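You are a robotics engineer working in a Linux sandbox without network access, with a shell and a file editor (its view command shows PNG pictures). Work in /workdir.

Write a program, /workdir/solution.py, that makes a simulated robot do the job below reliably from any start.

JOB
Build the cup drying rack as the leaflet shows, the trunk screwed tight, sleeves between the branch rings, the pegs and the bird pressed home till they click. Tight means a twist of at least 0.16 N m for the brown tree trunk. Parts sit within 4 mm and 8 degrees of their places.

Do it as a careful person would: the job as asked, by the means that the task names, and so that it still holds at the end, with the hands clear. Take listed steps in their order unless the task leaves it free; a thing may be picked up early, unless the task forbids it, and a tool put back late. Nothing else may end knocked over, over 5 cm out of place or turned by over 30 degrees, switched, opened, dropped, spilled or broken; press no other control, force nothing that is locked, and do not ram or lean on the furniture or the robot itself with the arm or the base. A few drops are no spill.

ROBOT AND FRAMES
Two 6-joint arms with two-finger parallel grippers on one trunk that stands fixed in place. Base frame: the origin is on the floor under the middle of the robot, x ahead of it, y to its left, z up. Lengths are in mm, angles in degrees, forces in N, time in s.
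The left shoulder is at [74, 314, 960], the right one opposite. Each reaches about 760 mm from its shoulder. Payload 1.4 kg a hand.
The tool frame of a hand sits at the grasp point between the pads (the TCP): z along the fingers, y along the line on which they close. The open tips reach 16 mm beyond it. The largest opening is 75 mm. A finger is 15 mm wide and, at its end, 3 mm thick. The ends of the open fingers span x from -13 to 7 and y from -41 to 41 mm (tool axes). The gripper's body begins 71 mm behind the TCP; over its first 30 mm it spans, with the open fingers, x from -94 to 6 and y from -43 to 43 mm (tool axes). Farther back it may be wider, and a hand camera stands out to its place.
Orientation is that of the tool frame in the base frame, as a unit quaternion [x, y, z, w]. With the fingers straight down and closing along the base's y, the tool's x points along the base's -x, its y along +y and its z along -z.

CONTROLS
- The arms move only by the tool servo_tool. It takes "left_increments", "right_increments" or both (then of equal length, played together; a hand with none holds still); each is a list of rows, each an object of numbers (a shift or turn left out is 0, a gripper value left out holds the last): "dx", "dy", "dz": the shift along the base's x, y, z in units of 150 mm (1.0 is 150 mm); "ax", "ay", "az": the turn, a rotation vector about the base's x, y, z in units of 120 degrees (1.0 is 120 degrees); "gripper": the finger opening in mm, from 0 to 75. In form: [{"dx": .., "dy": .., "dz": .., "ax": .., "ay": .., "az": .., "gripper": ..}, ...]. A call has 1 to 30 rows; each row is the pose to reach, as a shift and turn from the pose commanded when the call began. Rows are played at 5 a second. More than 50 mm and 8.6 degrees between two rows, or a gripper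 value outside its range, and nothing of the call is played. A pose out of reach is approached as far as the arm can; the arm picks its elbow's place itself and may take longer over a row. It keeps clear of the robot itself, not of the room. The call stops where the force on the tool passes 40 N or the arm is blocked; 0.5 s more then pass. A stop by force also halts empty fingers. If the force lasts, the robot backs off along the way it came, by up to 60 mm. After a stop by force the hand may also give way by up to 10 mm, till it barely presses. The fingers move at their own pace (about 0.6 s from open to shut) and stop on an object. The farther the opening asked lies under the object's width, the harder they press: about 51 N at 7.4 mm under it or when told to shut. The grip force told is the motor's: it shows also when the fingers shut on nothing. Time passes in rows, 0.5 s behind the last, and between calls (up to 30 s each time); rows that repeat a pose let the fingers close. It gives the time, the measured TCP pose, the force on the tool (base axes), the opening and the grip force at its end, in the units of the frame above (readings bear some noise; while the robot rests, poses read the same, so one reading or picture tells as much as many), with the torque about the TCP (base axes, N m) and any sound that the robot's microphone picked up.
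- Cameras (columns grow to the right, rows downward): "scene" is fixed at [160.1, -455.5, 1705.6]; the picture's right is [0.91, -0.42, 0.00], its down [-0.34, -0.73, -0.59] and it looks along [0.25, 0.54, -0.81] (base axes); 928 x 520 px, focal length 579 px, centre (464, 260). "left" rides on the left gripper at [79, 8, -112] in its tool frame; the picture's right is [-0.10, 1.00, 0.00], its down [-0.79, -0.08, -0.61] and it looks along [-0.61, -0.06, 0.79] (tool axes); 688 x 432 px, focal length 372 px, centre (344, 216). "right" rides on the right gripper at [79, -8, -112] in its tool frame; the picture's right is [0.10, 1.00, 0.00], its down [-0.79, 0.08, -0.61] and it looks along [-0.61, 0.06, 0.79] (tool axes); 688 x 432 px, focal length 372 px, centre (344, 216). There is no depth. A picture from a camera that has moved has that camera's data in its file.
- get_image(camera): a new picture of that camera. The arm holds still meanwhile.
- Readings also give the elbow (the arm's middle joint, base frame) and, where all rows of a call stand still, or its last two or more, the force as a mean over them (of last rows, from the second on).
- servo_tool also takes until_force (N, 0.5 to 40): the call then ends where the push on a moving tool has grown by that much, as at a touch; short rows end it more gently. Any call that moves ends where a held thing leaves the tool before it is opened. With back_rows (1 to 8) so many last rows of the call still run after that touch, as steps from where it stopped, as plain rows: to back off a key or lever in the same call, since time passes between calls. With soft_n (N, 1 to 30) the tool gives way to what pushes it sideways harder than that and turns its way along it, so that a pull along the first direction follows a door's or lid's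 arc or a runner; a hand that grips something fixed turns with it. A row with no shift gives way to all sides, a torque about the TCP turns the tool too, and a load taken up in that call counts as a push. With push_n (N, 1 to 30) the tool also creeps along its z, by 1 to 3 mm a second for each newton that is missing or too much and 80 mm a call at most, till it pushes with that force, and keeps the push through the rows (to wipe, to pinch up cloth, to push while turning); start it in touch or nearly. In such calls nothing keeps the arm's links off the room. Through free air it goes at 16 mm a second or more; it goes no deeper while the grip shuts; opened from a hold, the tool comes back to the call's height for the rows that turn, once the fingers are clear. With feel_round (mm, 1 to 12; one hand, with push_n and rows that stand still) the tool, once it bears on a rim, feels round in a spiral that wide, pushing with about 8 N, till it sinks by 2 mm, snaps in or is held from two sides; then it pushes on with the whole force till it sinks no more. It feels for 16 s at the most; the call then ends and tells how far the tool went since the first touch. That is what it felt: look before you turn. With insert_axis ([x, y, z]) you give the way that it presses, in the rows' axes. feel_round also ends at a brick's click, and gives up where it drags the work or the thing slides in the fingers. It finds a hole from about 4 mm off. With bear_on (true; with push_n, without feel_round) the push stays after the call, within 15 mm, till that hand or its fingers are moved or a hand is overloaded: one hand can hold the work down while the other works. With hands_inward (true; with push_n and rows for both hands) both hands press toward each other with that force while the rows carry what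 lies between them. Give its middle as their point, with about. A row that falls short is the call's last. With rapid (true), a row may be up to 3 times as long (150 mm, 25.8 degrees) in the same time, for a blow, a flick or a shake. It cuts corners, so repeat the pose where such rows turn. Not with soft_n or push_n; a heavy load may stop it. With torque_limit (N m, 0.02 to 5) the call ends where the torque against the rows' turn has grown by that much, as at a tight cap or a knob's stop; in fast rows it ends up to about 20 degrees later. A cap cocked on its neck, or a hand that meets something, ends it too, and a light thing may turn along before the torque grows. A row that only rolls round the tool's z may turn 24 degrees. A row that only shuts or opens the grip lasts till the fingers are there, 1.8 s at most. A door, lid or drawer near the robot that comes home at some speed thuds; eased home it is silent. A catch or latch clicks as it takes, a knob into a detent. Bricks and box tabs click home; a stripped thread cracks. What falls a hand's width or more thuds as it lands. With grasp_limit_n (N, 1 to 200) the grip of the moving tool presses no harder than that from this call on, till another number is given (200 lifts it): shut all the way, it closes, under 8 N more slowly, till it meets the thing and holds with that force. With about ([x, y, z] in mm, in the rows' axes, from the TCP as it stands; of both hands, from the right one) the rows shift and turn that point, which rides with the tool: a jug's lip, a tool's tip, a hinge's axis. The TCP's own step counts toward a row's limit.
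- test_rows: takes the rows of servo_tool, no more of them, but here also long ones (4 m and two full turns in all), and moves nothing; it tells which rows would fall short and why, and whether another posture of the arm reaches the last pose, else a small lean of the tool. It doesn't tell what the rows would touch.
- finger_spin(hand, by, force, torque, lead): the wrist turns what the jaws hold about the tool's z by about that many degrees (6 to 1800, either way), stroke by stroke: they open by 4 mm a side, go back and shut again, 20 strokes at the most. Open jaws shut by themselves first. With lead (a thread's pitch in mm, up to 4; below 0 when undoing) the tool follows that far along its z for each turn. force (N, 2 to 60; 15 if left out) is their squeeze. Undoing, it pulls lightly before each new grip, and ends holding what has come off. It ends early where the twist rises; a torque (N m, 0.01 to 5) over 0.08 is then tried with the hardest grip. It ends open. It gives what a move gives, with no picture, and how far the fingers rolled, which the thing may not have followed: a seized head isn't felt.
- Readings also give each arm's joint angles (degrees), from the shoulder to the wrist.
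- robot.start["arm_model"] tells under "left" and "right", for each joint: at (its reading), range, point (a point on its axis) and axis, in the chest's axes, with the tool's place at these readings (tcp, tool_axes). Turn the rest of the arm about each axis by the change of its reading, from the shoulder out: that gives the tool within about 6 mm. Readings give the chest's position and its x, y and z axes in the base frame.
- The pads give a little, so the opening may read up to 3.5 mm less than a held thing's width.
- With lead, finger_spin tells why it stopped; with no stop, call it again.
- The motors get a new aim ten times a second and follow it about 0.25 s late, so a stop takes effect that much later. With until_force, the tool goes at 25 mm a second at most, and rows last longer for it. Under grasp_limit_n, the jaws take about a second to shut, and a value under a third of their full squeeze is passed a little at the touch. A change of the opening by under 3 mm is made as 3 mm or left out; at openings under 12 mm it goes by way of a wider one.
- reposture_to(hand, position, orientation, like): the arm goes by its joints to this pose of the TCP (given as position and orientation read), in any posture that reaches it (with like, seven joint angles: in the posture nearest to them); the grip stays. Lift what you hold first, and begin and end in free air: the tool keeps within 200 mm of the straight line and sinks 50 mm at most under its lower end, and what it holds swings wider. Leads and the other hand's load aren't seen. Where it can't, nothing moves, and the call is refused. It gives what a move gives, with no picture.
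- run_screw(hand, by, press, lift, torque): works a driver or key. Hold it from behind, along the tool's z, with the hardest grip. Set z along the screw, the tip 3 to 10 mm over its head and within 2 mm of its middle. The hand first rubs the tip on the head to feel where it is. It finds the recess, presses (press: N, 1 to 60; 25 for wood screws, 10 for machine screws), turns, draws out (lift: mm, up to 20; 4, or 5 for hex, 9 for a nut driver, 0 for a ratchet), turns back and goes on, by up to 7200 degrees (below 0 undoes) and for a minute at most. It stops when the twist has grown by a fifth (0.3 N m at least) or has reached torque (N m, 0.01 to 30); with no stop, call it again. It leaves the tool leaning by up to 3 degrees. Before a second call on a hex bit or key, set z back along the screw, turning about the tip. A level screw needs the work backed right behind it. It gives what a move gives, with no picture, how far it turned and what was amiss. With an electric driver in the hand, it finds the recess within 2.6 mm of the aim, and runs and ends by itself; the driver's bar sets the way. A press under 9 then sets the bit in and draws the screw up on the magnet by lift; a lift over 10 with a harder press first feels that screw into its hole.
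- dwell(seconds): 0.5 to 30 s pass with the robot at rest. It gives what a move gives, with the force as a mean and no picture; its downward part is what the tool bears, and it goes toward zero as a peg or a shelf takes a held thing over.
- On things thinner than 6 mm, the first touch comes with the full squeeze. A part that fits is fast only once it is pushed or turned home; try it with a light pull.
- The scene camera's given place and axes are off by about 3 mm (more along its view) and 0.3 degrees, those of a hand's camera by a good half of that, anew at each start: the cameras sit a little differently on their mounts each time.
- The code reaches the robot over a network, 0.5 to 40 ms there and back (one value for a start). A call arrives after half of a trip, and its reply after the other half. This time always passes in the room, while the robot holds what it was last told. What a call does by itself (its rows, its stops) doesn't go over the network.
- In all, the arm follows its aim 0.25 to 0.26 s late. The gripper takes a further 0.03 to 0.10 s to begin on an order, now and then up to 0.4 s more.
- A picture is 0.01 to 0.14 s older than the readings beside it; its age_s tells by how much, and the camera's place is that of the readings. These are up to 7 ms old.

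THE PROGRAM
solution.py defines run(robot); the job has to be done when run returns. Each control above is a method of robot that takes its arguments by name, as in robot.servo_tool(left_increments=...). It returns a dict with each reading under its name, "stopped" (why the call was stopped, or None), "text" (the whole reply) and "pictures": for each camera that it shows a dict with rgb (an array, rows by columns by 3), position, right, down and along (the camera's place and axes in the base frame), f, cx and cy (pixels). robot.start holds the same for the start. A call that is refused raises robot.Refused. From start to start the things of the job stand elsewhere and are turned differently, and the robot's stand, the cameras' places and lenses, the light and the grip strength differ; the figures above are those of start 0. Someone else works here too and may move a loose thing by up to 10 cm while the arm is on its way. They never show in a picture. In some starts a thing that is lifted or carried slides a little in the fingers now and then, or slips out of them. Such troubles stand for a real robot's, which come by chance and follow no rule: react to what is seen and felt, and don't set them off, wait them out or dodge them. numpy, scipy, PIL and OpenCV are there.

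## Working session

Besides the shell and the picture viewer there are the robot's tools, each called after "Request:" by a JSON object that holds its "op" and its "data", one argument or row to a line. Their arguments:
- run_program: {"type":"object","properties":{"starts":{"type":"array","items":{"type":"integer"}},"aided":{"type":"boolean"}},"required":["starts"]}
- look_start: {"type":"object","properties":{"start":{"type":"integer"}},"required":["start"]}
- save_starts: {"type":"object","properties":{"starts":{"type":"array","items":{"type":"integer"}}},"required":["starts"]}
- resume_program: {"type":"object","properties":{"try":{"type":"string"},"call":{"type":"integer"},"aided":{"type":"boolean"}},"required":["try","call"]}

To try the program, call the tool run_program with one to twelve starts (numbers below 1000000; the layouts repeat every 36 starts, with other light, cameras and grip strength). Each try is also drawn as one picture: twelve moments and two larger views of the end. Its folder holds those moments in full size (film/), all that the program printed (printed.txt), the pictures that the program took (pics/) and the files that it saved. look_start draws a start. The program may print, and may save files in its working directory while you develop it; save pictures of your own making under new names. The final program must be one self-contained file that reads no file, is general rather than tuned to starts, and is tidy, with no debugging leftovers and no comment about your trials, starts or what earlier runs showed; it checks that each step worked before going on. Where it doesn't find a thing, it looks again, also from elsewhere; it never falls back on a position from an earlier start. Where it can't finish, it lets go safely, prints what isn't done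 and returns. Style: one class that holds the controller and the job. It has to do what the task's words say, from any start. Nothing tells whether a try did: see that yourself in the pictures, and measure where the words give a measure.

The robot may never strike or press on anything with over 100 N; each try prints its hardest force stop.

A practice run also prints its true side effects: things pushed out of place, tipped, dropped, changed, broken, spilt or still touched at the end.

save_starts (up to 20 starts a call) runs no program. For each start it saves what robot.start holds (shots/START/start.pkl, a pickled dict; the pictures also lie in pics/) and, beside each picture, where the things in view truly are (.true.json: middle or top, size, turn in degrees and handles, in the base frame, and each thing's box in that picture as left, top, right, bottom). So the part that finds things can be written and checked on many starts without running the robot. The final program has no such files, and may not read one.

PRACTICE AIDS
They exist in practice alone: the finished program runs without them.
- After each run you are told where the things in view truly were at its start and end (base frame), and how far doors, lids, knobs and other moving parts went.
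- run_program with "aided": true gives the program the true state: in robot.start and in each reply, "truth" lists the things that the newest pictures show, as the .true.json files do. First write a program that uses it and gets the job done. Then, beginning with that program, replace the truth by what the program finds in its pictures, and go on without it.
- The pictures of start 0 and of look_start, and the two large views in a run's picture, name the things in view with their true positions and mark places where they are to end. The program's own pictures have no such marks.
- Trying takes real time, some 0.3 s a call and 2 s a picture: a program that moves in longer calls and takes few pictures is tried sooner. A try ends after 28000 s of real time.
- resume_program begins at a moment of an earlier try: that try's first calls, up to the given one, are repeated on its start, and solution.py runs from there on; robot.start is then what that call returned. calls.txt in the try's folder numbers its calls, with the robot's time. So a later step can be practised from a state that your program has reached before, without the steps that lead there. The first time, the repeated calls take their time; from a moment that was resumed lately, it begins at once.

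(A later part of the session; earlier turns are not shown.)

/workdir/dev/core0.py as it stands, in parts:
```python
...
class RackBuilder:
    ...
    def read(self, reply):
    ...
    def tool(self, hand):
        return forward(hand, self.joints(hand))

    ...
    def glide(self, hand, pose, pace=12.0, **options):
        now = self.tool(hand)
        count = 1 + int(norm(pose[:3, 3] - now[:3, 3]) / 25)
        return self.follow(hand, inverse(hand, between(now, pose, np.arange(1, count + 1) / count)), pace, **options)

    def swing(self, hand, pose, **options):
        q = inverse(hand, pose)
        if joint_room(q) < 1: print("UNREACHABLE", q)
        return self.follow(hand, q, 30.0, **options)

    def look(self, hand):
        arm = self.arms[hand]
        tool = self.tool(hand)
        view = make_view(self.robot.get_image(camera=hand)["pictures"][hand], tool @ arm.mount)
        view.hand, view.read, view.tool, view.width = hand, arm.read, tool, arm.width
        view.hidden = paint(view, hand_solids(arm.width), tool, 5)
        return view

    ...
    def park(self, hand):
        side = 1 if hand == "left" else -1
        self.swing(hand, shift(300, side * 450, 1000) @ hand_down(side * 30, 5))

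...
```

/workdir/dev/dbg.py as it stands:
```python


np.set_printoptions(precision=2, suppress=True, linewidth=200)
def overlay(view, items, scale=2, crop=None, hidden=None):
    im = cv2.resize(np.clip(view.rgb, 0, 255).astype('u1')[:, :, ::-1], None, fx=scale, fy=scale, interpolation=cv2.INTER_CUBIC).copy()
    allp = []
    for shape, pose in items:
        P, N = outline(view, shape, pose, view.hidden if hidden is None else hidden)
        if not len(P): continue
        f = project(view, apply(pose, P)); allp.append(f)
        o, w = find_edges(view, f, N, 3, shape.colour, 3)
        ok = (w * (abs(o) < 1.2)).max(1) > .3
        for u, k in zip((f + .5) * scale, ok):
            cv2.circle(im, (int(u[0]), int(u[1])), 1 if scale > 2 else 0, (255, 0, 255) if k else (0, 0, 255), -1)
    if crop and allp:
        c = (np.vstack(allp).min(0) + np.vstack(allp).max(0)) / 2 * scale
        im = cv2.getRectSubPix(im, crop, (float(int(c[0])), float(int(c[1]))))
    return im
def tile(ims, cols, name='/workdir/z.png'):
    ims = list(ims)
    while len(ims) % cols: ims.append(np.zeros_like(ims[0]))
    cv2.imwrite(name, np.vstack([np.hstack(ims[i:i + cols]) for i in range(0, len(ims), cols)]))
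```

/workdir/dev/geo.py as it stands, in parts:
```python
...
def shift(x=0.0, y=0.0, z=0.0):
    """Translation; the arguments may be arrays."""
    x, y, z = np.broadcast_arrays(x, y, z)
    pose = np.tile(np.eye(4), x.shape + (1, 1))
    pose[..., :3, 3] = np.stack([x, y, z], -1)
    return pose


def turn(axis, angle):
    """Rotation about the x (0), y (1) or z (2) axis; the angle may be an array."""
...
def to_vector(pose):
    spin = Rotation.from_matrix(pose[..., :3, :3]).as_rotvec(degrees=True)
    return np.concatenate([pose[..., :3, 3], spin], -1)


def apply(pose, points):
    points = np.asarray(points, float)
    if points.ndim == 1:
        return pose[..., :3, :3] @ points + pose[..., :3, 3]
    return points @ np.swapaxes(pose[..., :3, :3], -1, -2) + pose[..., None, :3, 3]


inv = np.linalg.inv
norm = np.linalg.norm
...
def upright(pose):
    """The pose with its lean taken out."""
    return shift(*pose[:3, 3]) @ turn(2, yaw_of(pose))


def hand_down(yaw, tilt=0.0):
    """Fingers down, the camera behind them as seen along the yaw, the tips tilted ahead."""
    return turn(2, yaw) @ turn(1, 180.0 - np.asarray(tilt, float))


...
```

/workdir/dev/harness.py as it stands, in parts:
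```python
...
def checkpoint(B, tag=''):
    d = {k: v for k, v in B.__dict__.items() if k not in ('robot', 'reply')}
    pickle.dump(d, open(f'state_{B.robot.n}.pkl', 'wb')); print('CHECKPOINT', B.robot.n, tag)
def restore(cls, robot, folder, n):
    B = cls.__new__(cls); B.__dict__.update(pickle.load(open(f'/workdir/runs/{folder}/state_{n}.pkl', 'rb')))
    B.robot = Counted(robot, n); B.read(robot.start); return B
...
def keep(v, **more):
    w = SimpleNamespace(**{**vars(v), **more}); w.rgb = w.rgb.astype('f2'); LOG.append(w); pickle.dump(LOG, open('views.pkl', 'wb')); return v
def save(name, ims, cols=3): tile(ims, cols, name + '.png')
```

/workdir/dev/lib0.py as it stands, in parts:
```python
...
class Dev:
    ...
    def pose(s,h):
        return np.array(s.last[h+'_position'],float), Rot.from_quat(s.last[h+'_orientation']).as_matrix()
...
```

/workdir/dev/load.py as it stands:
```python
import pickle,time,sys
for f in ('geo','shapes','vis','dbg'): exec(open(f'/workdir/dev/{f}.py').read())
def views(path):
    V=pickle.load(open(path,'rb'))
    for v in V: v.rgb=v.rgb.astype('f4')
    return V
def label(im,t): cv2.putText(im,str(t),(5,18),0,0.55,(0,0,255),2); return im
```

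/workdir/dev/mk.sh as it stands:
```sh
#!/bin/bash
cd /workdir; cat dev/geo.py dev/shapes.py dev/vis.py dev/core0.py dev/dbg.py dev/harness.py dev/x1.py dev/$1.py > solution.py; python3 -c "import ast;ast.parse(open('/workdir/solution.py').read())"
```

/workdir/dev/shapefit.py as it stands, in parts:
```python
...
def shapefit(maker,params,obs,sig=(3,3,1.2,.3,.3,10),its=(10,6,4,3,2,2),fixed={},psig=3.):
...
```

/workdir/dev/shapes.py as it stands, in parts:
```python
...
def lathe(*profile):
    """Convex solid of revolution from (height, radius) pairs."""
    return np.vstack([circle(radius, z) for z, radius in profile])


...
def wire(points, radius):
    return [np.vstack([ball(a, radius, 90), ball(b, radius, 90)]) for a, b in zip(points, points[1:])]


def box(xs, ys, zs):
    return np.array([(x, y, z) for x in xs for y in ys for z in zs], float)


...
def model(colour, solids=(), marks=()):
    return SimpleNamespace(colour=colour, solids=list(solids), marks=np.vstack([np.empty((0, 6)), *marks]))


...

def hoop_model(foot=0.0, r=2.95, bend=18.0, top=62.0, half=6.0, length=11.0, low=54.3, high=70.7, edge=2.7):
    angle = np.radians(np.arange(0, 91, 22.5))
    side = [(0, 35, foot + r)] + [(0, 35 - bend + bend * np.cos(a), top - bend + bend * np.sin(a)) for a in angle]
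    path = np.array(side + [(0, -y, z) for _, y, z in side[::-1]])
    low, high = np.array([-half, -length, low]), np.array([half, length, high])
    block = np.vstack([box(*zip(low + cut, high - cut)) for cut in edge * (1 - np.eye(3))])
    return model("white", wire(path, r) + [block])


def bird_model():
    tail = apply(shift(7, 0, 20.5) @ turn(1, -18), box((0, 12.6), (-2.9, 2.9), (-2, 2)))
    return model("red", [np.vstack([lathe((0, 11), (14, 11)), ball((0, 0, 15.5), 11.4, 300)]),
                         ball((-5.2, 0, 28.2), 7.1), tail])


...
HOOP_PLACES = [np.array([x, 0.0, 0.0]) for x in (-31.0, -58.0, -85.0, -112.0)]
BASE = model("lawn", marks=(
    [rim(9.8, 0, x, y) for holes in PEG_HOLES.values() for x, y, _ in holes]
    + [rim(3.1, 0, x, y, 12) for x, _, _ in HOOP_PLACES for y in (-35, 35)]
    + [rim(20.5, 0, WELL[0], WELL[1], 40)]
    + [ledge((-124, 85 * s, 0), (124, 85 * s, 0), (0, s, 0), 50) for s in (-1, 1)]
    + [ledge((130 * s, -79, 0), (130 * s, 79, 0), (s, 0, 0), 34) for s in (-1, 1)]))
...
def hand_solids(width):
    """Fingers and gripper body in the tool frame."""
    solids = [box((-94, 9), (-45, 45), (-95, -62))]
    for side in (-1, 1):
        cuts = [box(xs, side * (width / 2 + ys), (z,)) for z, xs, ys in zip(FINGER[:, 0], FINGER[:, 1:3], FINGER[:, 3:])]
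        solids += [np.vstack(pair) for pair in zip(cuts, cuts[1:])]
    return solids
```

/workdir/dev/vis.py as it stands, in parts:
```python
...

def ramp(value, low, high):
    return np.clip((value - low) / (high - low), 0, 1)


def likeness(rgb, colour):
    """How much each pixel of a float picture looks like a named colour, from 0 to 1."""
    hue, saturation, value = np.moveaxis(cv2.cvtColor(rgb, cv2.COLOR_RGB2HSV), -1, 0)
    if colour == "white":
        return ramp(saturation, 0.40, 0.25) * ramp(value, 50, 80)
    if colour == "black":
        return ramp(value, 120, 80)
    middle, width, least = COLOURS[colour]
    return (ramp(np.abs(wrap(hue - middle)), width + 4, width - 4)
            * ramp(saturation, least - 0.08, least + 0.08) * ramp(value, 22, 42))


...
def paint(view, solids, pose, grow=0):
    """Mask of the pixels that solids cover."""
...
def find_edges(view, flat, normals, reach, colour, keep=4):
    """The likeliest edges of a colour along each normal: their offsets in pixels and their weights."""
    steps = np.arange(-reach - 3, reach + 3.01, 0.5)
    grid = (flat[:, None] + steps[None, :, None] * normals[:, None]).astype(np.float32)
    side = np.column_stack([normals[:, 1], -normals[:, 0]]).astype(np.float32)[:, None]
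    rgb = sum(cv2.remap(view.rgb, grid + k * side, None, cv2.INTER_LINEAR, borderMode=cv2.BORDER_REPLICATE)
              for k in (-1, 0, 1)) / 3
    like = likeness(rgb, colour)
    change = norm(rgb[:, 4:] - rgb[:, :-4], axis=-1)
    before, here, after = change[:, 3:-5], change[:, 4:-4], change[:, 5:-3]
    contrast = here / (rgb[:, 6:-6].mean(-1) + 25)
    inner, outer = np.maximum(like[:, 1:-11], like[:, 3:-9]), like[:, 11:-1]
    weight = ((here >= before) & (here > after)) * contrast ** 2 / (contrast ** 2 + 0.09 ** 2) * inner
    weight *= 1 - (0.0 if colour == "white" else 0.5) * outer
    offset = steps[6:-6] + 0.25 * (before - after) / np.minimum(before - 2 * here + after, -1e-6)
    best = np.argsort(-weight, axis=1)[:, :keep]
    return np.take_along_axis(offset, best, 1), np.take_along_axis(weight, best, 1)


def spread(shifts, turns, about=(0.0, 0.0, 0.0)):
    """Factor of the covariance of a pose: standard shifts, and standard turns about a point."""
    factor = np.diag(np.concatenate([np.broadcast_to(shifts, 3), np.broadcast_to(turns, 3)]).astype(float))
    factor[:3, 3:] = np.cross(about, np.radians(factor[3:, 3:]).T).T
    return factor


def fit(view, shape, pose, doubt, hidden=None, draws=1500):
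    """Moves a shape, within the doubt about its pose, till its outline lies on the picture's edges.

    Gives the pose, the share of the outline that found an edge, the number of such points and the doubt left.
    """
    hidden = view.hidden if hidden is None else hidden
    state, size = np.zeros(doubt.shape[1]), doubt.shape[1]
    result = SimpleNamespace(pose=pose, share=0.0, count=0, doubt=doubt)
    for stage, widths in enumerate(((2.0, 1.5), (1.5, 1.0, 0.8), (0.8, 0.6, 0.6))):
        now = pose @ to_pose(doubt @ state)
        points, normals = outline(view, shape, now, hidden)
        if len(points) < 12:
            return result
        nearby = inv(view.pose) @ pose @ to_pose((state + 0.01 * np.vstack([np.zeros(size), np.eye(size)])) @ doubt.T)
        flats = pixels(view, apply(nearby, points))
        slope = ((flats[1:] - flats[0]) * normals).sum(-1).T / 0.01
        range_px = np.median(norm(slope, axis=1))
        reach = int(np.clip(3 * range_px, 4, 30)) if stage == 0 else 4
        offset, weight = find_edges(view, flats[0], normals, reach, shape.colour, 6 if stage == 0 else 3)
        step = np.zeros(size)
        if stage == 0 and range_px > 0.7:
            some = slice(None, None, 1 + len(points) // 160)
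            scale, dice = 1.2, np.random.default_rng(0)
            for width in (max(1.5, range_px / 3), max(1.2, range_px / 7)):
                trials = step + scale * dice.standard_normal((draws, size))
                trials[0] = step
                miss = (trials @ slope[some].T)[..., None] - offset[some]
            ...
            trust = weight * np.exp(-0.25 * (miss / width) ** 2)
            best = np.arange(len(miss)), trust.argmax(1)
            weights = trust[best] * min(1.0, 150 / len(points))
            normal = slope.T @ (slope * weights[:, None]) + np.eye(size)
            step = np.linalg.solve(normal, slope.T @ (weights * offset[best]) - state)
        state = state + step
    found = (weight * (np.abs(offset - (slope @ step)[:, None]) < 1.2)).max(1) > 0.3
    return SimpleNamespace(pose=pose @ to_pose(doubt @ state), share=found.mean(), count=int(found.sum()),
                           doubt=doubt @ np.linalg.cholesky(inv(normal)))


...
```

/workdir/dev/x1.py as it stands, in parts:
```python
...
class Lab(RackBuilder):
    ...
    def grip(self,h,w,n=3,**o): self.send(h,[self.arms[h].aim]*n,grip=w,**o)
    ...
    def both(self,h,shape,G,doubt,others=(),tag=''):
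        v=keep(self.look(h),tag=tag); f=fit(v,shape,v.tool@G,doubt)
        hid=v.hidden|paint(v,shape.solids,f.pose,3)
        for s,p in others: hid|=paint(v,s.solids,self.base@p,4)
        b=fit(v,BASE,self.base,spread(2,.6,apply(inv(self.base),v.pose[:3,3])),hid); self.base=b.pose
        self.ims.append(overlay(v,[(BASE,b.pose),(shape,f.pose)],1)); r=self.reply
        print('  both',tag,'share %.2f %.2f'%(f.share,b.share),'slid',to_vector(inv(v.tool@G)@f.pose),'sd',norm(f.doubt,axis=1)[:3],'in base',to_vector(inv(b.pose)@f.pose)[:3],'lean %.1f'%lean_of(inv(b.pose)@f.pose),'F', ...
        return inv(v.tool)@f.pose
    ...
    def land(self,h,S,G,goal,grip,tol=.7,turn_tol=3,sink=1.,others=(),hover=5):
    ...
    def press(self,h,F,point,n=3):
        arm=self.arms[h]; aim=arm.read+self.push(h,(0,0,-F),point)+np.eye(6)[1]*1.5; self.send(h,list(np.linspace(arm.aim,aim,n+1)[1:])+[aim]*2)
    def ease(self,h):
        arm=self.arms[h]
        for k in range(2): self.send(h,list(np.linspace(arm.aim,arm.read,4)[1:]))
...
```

View /workdir/z.png

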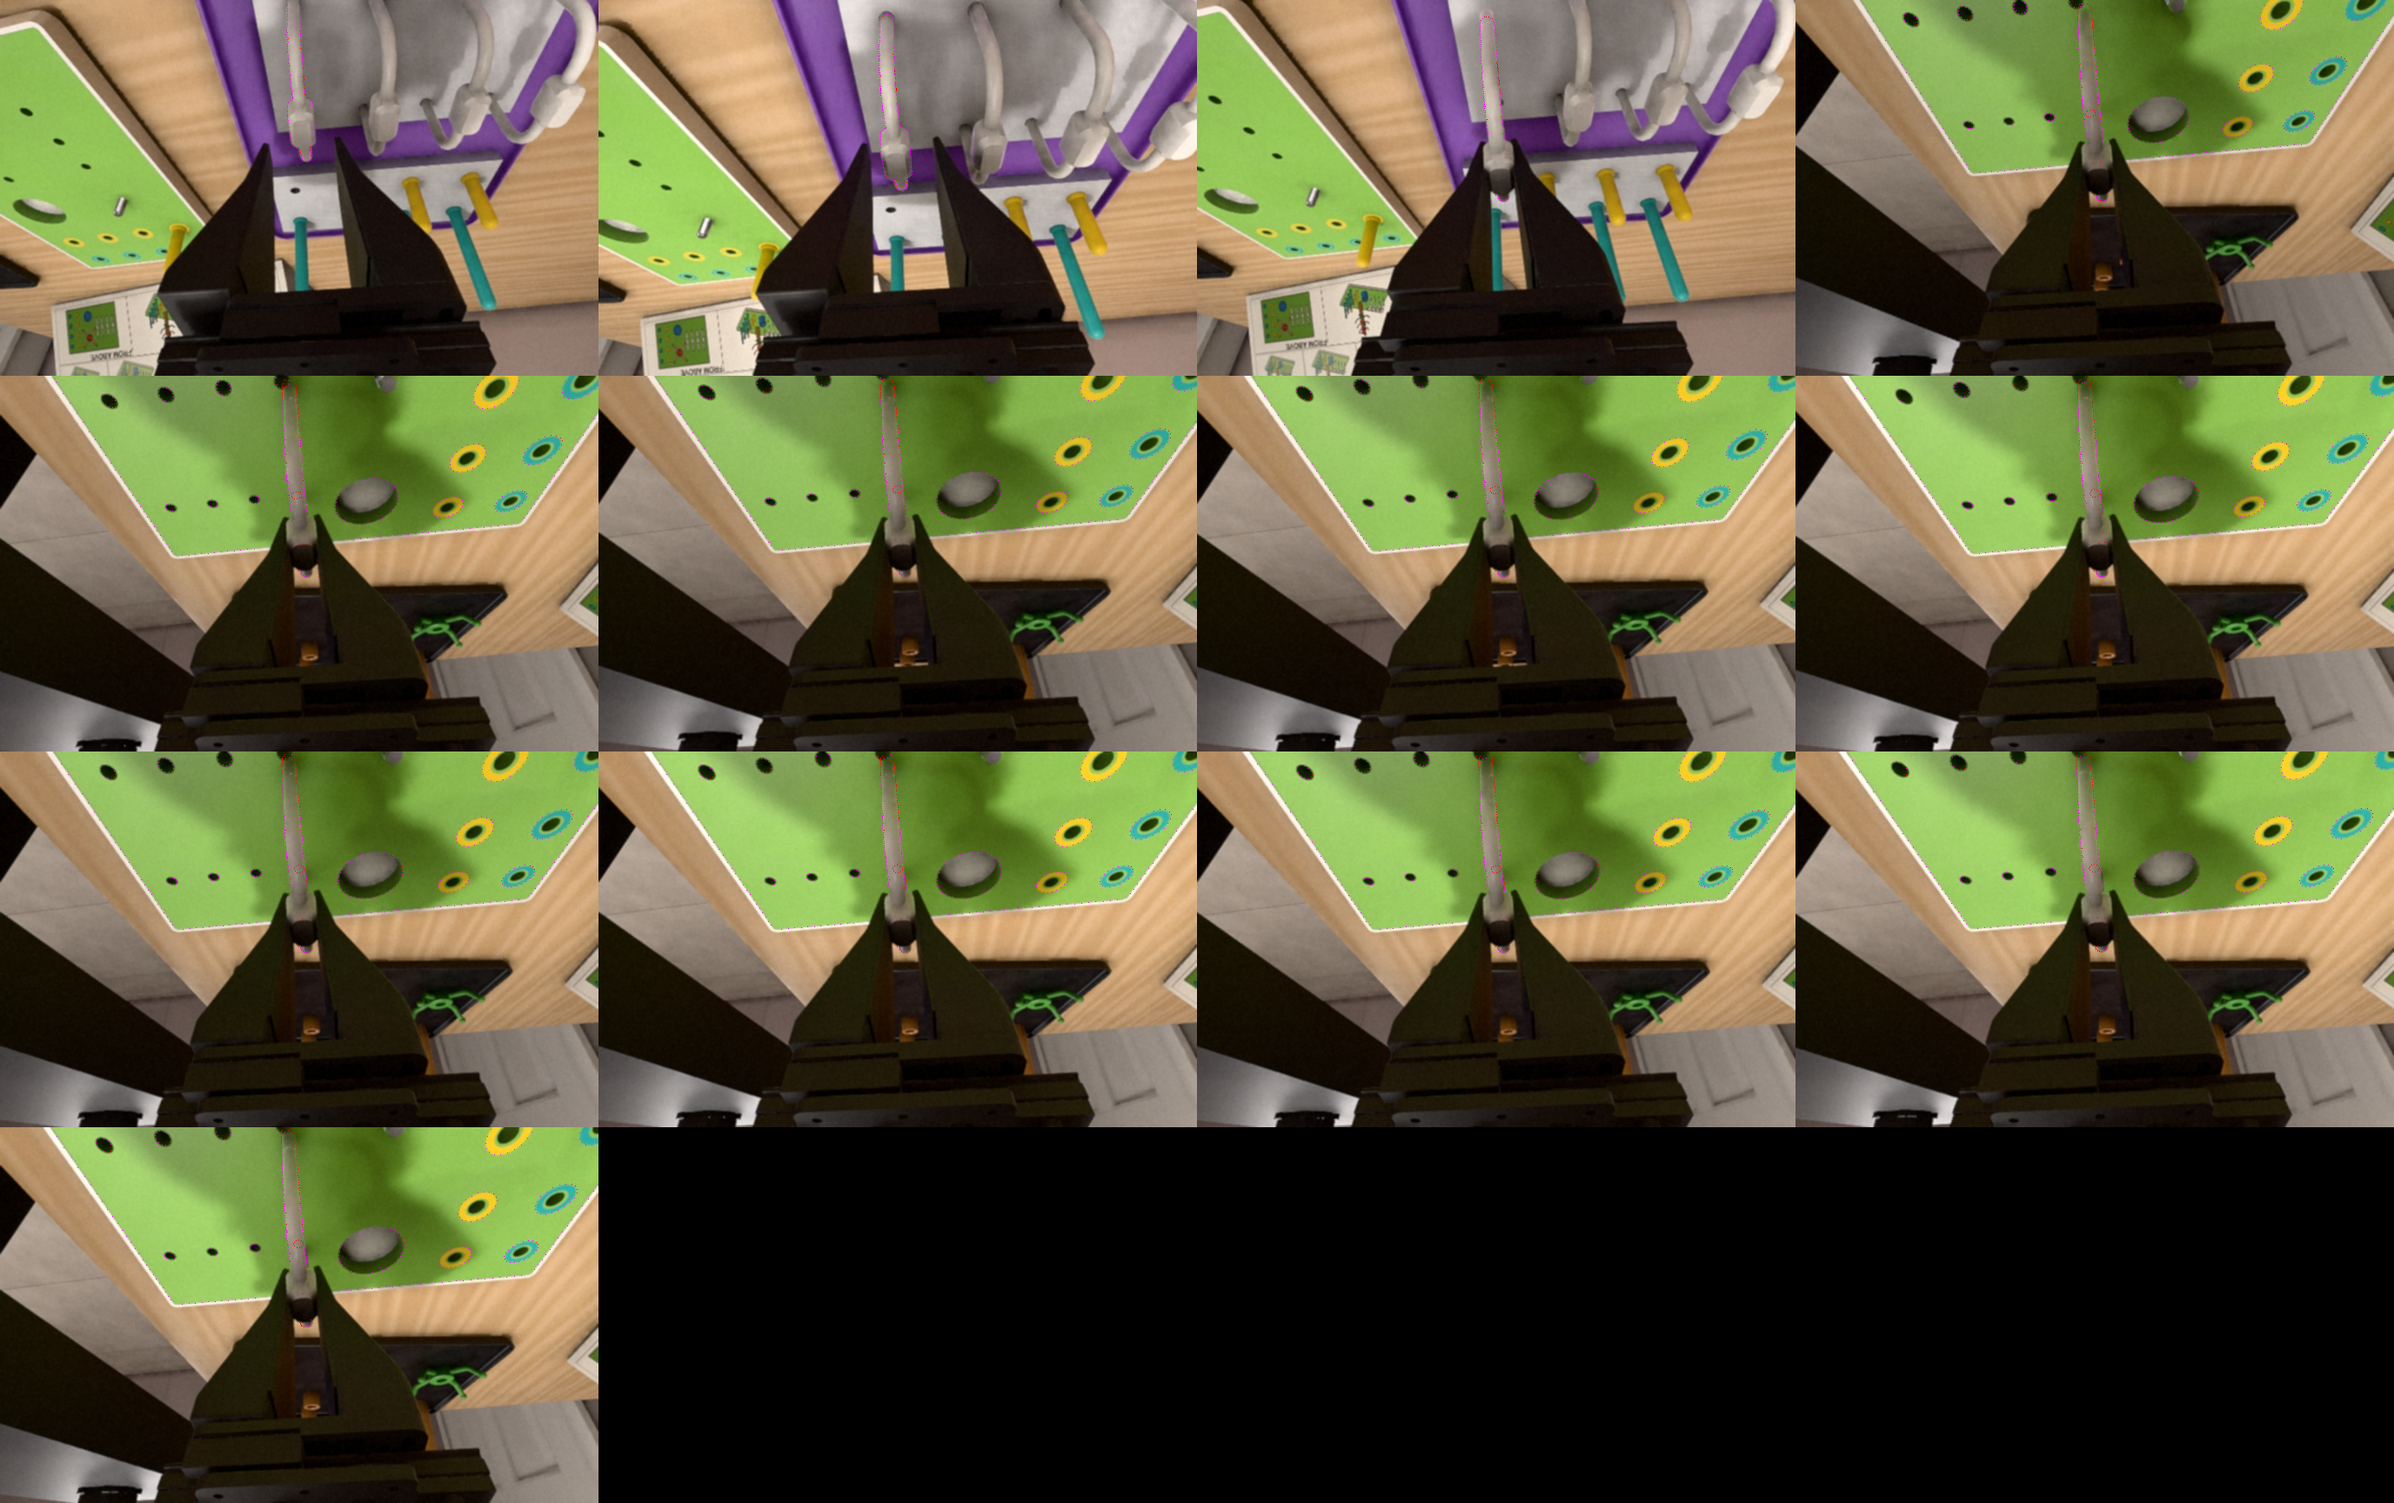

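```bash
cd /workdir; cat > dev/t6.py <<'E'
exec(open('/workdir/dev/load.py').read())
V=views('runs/014_start4/views.pkl')
def crop(i,x,y,w,h,s,k=1.3): return cv2.resize(np.clip(V[i].rgb[y:y+h,x:x+w]*k,0,255).astype('u1')[:,:,::-1],None,fx=s,fy=s,interpolation=cv2.INTER_CUBIC)
tile([crop(i,295,0,90,250,4) for i in (1,2,3,4,7,12)],6)
E
python3 dev/t6.py
```

```text
(no output)
```

View /workdir/z.png

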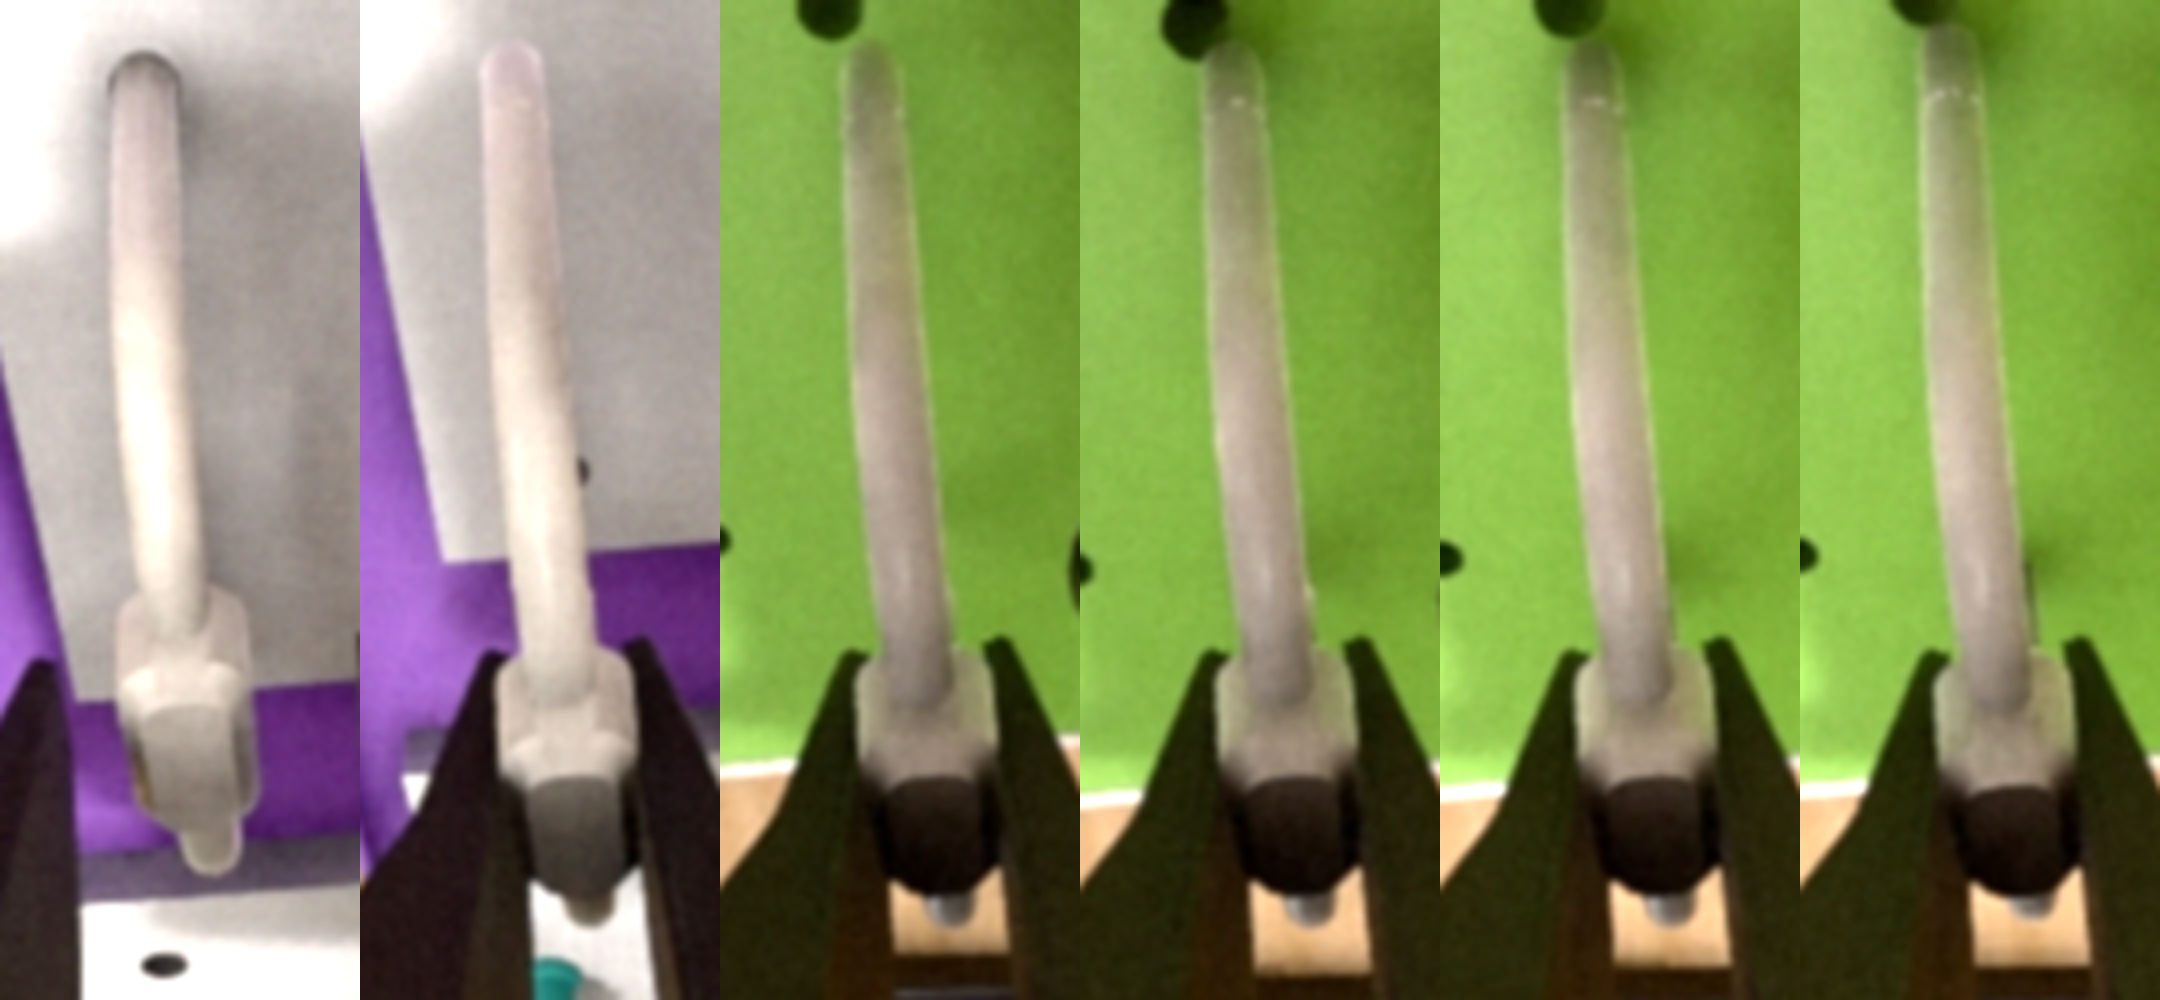

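```bash
cd /workdir; sed -i 's/return ramp(saturation, 0.40, 0.25) \* ramp(value, 50, 80)/return ramp(saturation, 0.62, 0.45) * ramp(value, 35, 60)/' dev/vis.py; cat > dev/t7.py <<'E'
exec(open('/workdir/dev/shapefit.py').read())
V=views('runs/014_start4/views.pkl'); G=pickle.load(open('runs/014_start4/G.pkl','rb'))
G0=inv(shift(z=64)@hand_down(-90,15)); print(to_vector(inv(G0)@G))
def hm(pin_r=2.7,tip=1.,r=2.95,bend=18.,top=62.,half=6.,length=11.,low=54.3,high=70.7,edge=2.7,span=35.):
    angle = np.radians(np.arange(0, 91, 22.5))
    side = [(0, span, 12+r)] + [(0, span - bend + bend * np.cos(a), top - bend + bend * np.sin(a)) for a in angle]
    path = np.array(side + [(0, -y, z) for _, y, z in side[::-1]])
    lo, hi = np.array([-half, -length, low]), np.array([half, length, high])
    block = np.vstack([box(*zip(lo + cut, hi - cut)) for cut in edge * (1 - np.eye(3))])
    return model("white", wire(path, r) + [block]+[lathe((0,pin_r-tip),(tip*1.5,pin_r),(14,pin_r))+[0,s*span,0] for s in (-1,1)])
S=hm(); ims=[]
for i in (2,3,4,5,6,7):
    v=V[i]; hid=paint(v,hand_solids(v.width+1),v.tool,0)
    f=fit(v,S,v.tool@G0,spread((.7,1.5,1.5),(1.5,.5,.5),(0,0,62)),hid); print(i,f.share.round(2),f.count,to_vector(inv(v.tool@G0)@f.pose),norm(f.doubt,axis=1))
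    b=fit(v,BASE,shift(367.5,4,765.5)@turn(2,-2.3),spread(2,.6,apply(inv(shift(367.5,4,765.5)),v.pose[:3,3])),v.hidden|paint(v,S.solids,f.pose,3)); print('    ',to_vector(inv(b.pose)@f.pose),b.share)
    ims.append(overlay(v,[(S,f.pose)],4,hidden=hid)[:1000,1180:1540])
tile(ims,6)
E
python3 dev/t7.py
```

```text
[-0.46  3.6   1.79  2.04  1.02 -0.31]
2 0.82 181 [-0.44  2.36  1.08  1.64  0.92 -0.27] [0.13 0.76 0.48 0.43 0.13 0.12]
     [-77.74 212.62  18.38  -0.25   1.82  83.97] 0.9126506024096386
3 0.89 198 [-0.43  4.77  2.62  2.5   0.93 -0.34] [0.13 0.69 0.45 0.43 0.13 0.12]
     [-26.92   4.03  14.21   0.59   0.01   0.12] 0.959731543624161
4 0.86 192 [-0.3   4.94  2.75  2.54  0.82 -0.29] [0.13 0.66 0.43 0.41 0.13 0.12]
     [-27.72   2.11   5.93   0.2   -0.47   0.04] 0.94
5 0.88 196 [-0.34  5.32  2.98  2.66  0.87 -0.25] [0.13 0.69 0.46 0.42 0.13 0.12]
     [-29.62  -1.66   5.98  -0.69   0.11  -0.16] 0.9434628975265018
6 0.88 197 [-0.4   5.15  2.84  2.69  0.93 -0.21] [0.13 0.68 0.45 0.41 0.13 0.12]
     [-29.08  -1.3    5.87  -0.54   0.04  -0.07] 0.9540636042402827
7 0.85 188 [-0.34  5.47  3.07  2.64  0.86 -0.23] [0.14 0.75 0.49 0.43 0.14 0.12]
     [-29.57  -0.36   4.15  -0.31   0.24  -0.06] 0.9440559440559441
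```

View /workdir/z.png

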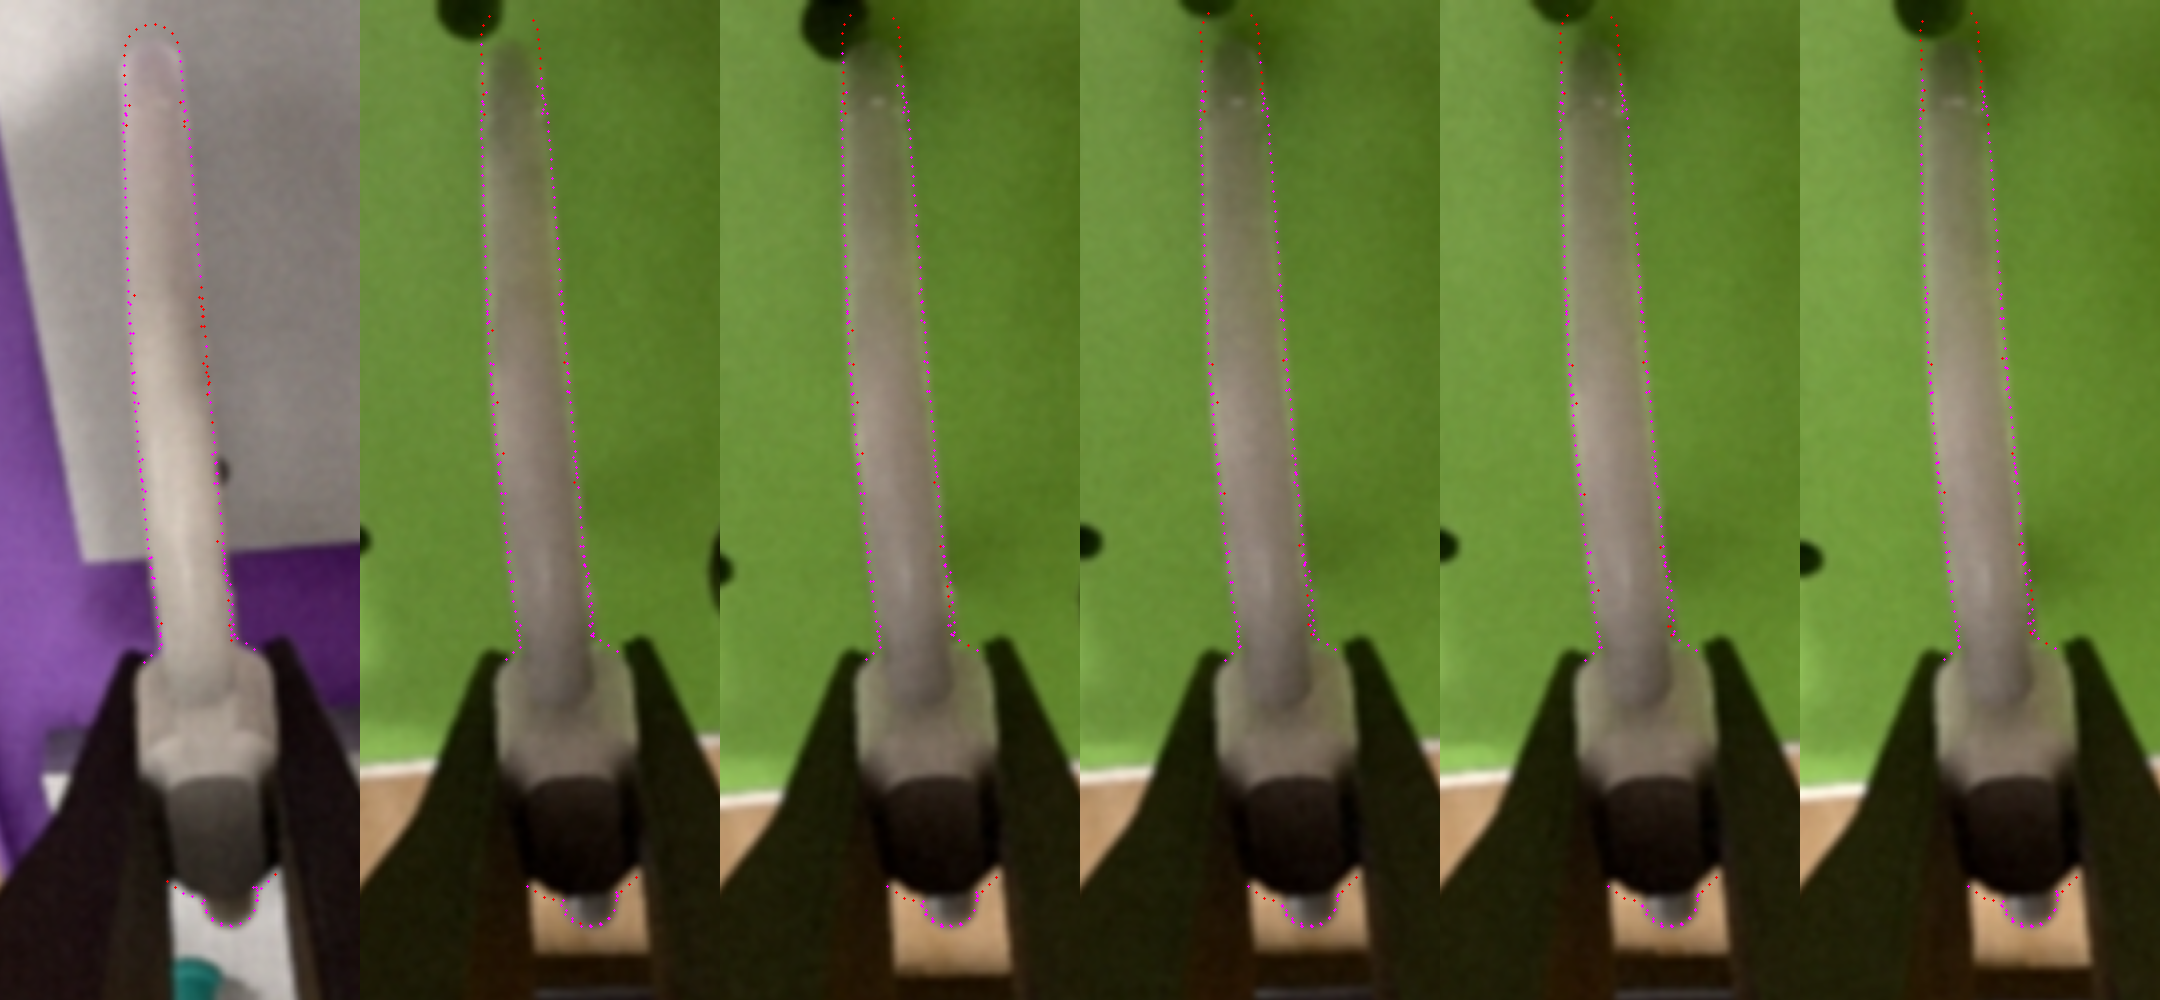

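```bash
cd /workdir; python3 - <<'E'
s=open('dev/vis.py').read()
s=s.replace("""    state, size = np.zeros(doubt.shape[1]), doubt.shape[1]
    result = SimpleNamespace(pose=pose, share=0.0, count=0, doubt=doubt)
""","""    result = SimpleNamespace(pose=pose, share=0.0, count=0, doubt=doubt)
    doubt = np.column_stack([doubt, np.zeros(6)])  # the last unknown is how far blur swells the outline
    state, size = np.zeros(doubt.shape[1]), doubt.shape[1]
""")
s=s.replace("""        offset, weight = find_edges(view, flats[0], normals, reach,""","""        slope[:, -1] = SWELL
        offset, weight = find_edges(view, flats[0] + SWELL * state[-1] * normals, normals, reach,""")
s=s.replace("doubt=doubt @ np.linalg.cholesky(inv(normal)))","doubt=doubt[:, :-1] @ np.linalg.cholesky(inv(normal)[:-1, :-1]), swell=SWELL * state[-1])")
s=s.replace("def ramp(","SWELL = 0.4\n\n\ndef ramp(")
open('dev/vis.py','w').write(s)
E
sed -i 's/S=hm(); ims/S=hm(r=3.2,pin_r=2.7,tip=1.); ims/; s/print(i,f.share.round(2),/print(i,f.swell.round(2),f.share.round(2),/' dev/t7.py; python3 dev/t7.py
```

```text
[-0.46  3.6   1.79  2.04  1.02 -0.31]
2 -0.36 0.86 189 [-0.34  0.59 -0.12  1.    0.75 -0.24] [0.14 0.6  0.46 0.36 0.13 0.12]
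     [-75.94 212.42  17.13  -0.64   1.21  84.03] 0.9096385542168675
3 -0.03 0.91 199 [-0.49 -0.08 -0.69  0.64  0.8  -0.21] [0.14 0.59 0.47 0.38 0.13 0.12]
     [-26.9   -0.89  11.09  -1.31  -0.13   0.26] 0.9633333333333334
4 -0.06 0.88 199 [-0.45  0.88 -0.01  0.76  0.84 -0.17] [0.15 0.92 0.65 0.46 0.13 0.12]
     [-27.79  -2.05   3.37  -1.6   -0.44   0.16] 0.9533333333333334
5 -0.07 0.88 198 [-0.44  0.81 -0.05  0.71  0.81 -0.11] [0.15 0.89 0.63 0.47 0.13 0.12]
     [-29.67  -6.28   3.25  -2.68   0.06  -0.01] 0.9475524475524476
6 -0.11 0.88 199 [-0.44  1.27  0.17  1.07  0.82 -0.09] [0.15 0.87 0.61 0.48 0.13 0.12]
     [-29.08  -5.28   3.46  -2.2   -0.06   0.06] 0.9578947368421052
7 -0.12 0.87 195 [-0.37  1.14  0.19  0.51  0.72 -0.11] [0.16 0.91 0.63 0.48 0.14 0.12]
     [-29.57  -4.82   1.53  -2.47   0.1    0.08] 0.9512195121951219
```

View /workdir/z.png

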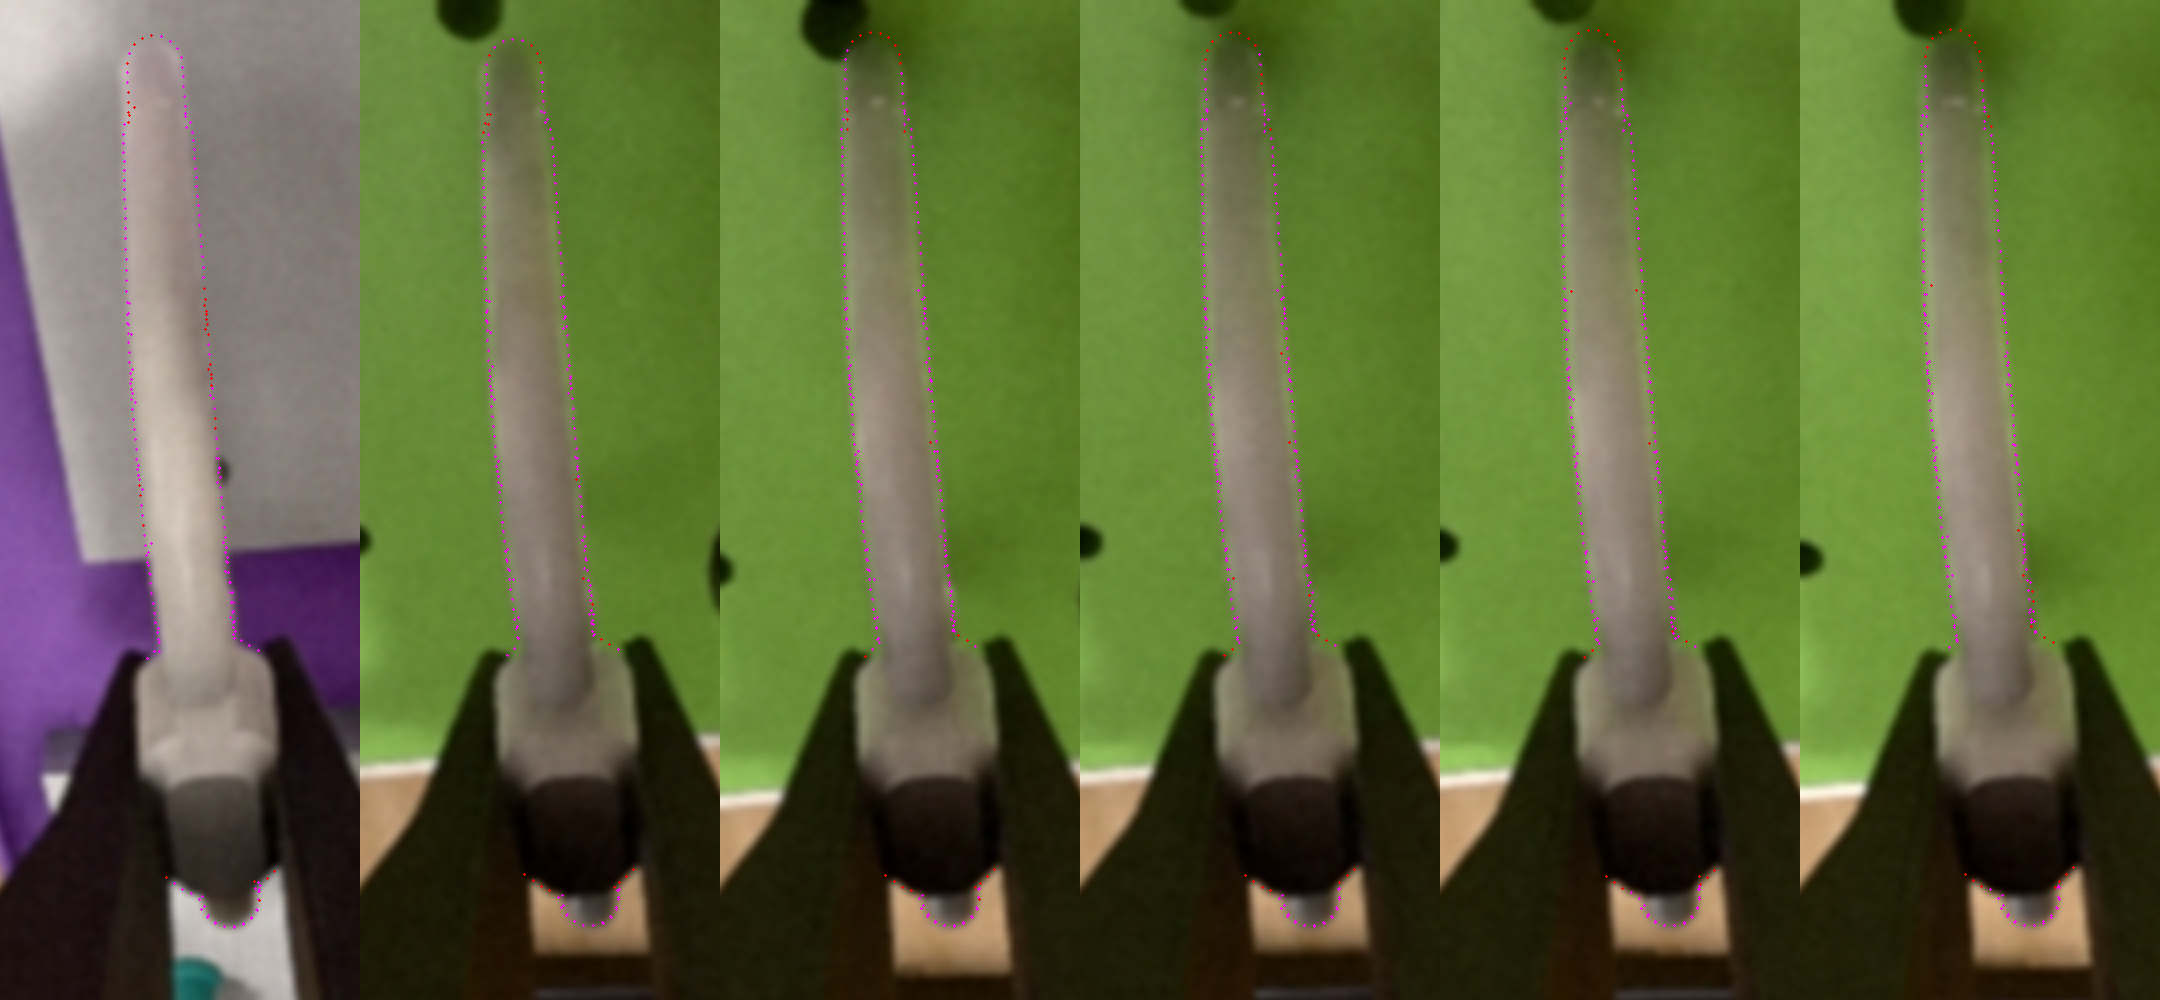

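```bash
cd /workdir; python3 - <<'E'
s=open('dev/vis.py').read()
s=s.replace("""    weight = ((here >= before)""","""    if colour == "white":  # white takes on the tint of what is near it
        pale = rgb.min(-1) / (rgb.max(-1) + 5)
        inner, outer = np.maximum(inner, ramp(pale[:, 2:-10] - pale[:, 10:-2], 0.05, 0.15)), 0.0
    weight = ((here >= before)""")
s=s.replace("""weight *= 1 - (0.0 if colour == "white" else 0.5) * outer""","weight *= 1 - 0.5 * outer")
s=s.replace("return ramp(saturation, 0.62, 0.45) * ramp(value, 35, 60)","return ramp(saturation, 0.50, 0.35) * ramp(value, 35, 60)")
open('dev/vis.py','w').write(s)
s=open('dev/shapes.py').read()
a=s.index('def hoop_model'); b=s.index('def bird_model')
s=s[:a]+'''def hoop_model(planted=False, r=3.15, bend=18.0, top=62.0, half=6.0, length=11.0, low=54.3, high=70.7, edge=2.7):
    angle = np.radians(np.arange(0, 91, 22.5))
    side = [(0, 35, 11.5 + r)] + [(0, 35 - bend + bend * np.cos(a), top - bend + bend * np.sin(a)) for a in angle]
    path = np.array(side + [(0, -y, z) for _, y, z in side[::-1]])
    low, high = np.array([-half, -length, low]), np.array([half, length, high])
    block = np.vstack([box(*zip(low + cut, high - cut)) for cut in edge * (1 - np.eye(3))])
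    pins = [lathe((0, 1.7), (1.5, 2.7), (14, 2.7)) + (0, y, 0) for y in (-35, 35)]
    return model("white", wire(path, r) + [block] + ([] if planted else pins))


'''+s[b:]
open('dev/shapes.py','w').write(s)
E
python3 dev/t7.py
cat > dev/e12.py <<'E'
def run(robot):
    B=restore(Lab,robot,'014_start4',94); h='left'; arm=B.arms[h]; G=inv(shift(z=64)@hand_down(-90,15)); S=hoop_model()
    B.glide(h,shift(z=90)@B.tool(h)); goal=shift(*HOOP_PLACES[0])@turn(2,0)
    B.swing(h,B.base@shift(z=100)@goal@inv(G))
    B.glide(h,B.base@shift(z=35)@goal@inv(G),hold=2); G=B.both(h,S,G,spread((.7,1.,1.),(1.,.5,.5),(0,0,62)),tag='35')
    for k in range(4):
        G=B.land(h,S,G,goal,64,turn_tol=.6,sink=1.3)
        if (inv(B.base)@B.tool(h)@G)[2,3]<-1.3: break
    for F in (3,6,10,15,20):
        B.press(h,F,G[:3,3]); G=B.both(h,S,G,spread(.1,.1,(0,0,64)),tag='F%d'%F)
    B.ease(h); B.grip(h,26); B.glide(h,shift(z=100)@B.tool(h)); keep(B.look(h)); B.park(h); B.base=upright(B.base); checkpoint(B,'hoop in')
    save('a',[i[:250,250:450] for i in B.ims],8)
E
dev/mk.sh e12
```

```text
[-0.46  3.6   1.79  2.04  1.02 -0.31]
2 -0.36 0.86 189 [-0.35  0.61 -0.13  1.05  0.75 -0.24] [0.14 0.6  0.46 0.37 0.13 0.12]
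     [-75.96 212.41  17.13  -0.61   1.24  84.03] 0.9096385542168675
3 -0.17 0.87 200 [-0.49  2.26  0.75  1.64  0.91 -0.25] [0.15 0.57 0.47 0.36 0.13 0.13]
     [-26.92   1.48  12.45  -0.3   -0.01   0.22] 0.959731543624161
4 0.05 0.86 197 [-0.51 -0.18 -0.71  0.26  0.87 -0.12] [0.14 0.44 0.4  0.35 0.13 0.13]
     [-27.82  -3.14   2.72  -2.1   -0.41   0.19] 0.9568106312292359
5 0.01 0.86 196 [-0.45  0.04 -0.56  0.2   0.81 -0.05] [0.14 0.54 0.45 0.36 0.13 0.13]
     [-29.67  -7.09   2.79  -3.19   0.06   0.04] 0.9475524475524476
6 0.02 0.86 198 [-0.51 -0.04 -0.63  0.09  0.86 -0.05] [0.14 0.59 0.47 0.37 0.13 0.13]
     [-29.14  -6.62   2.74  -3.18  -0.03   0.09] 0.958041958041958
7 -0.07 0.88 200 [-0.44  0.87 -0.09  0.91  0.8  -0.08] [0.14 0.5  0.43 0.35 0.13 0.13]
     [-29.64  -5.1    1.27  -2.06   0.19   0.12] 0.9477351916376306
```

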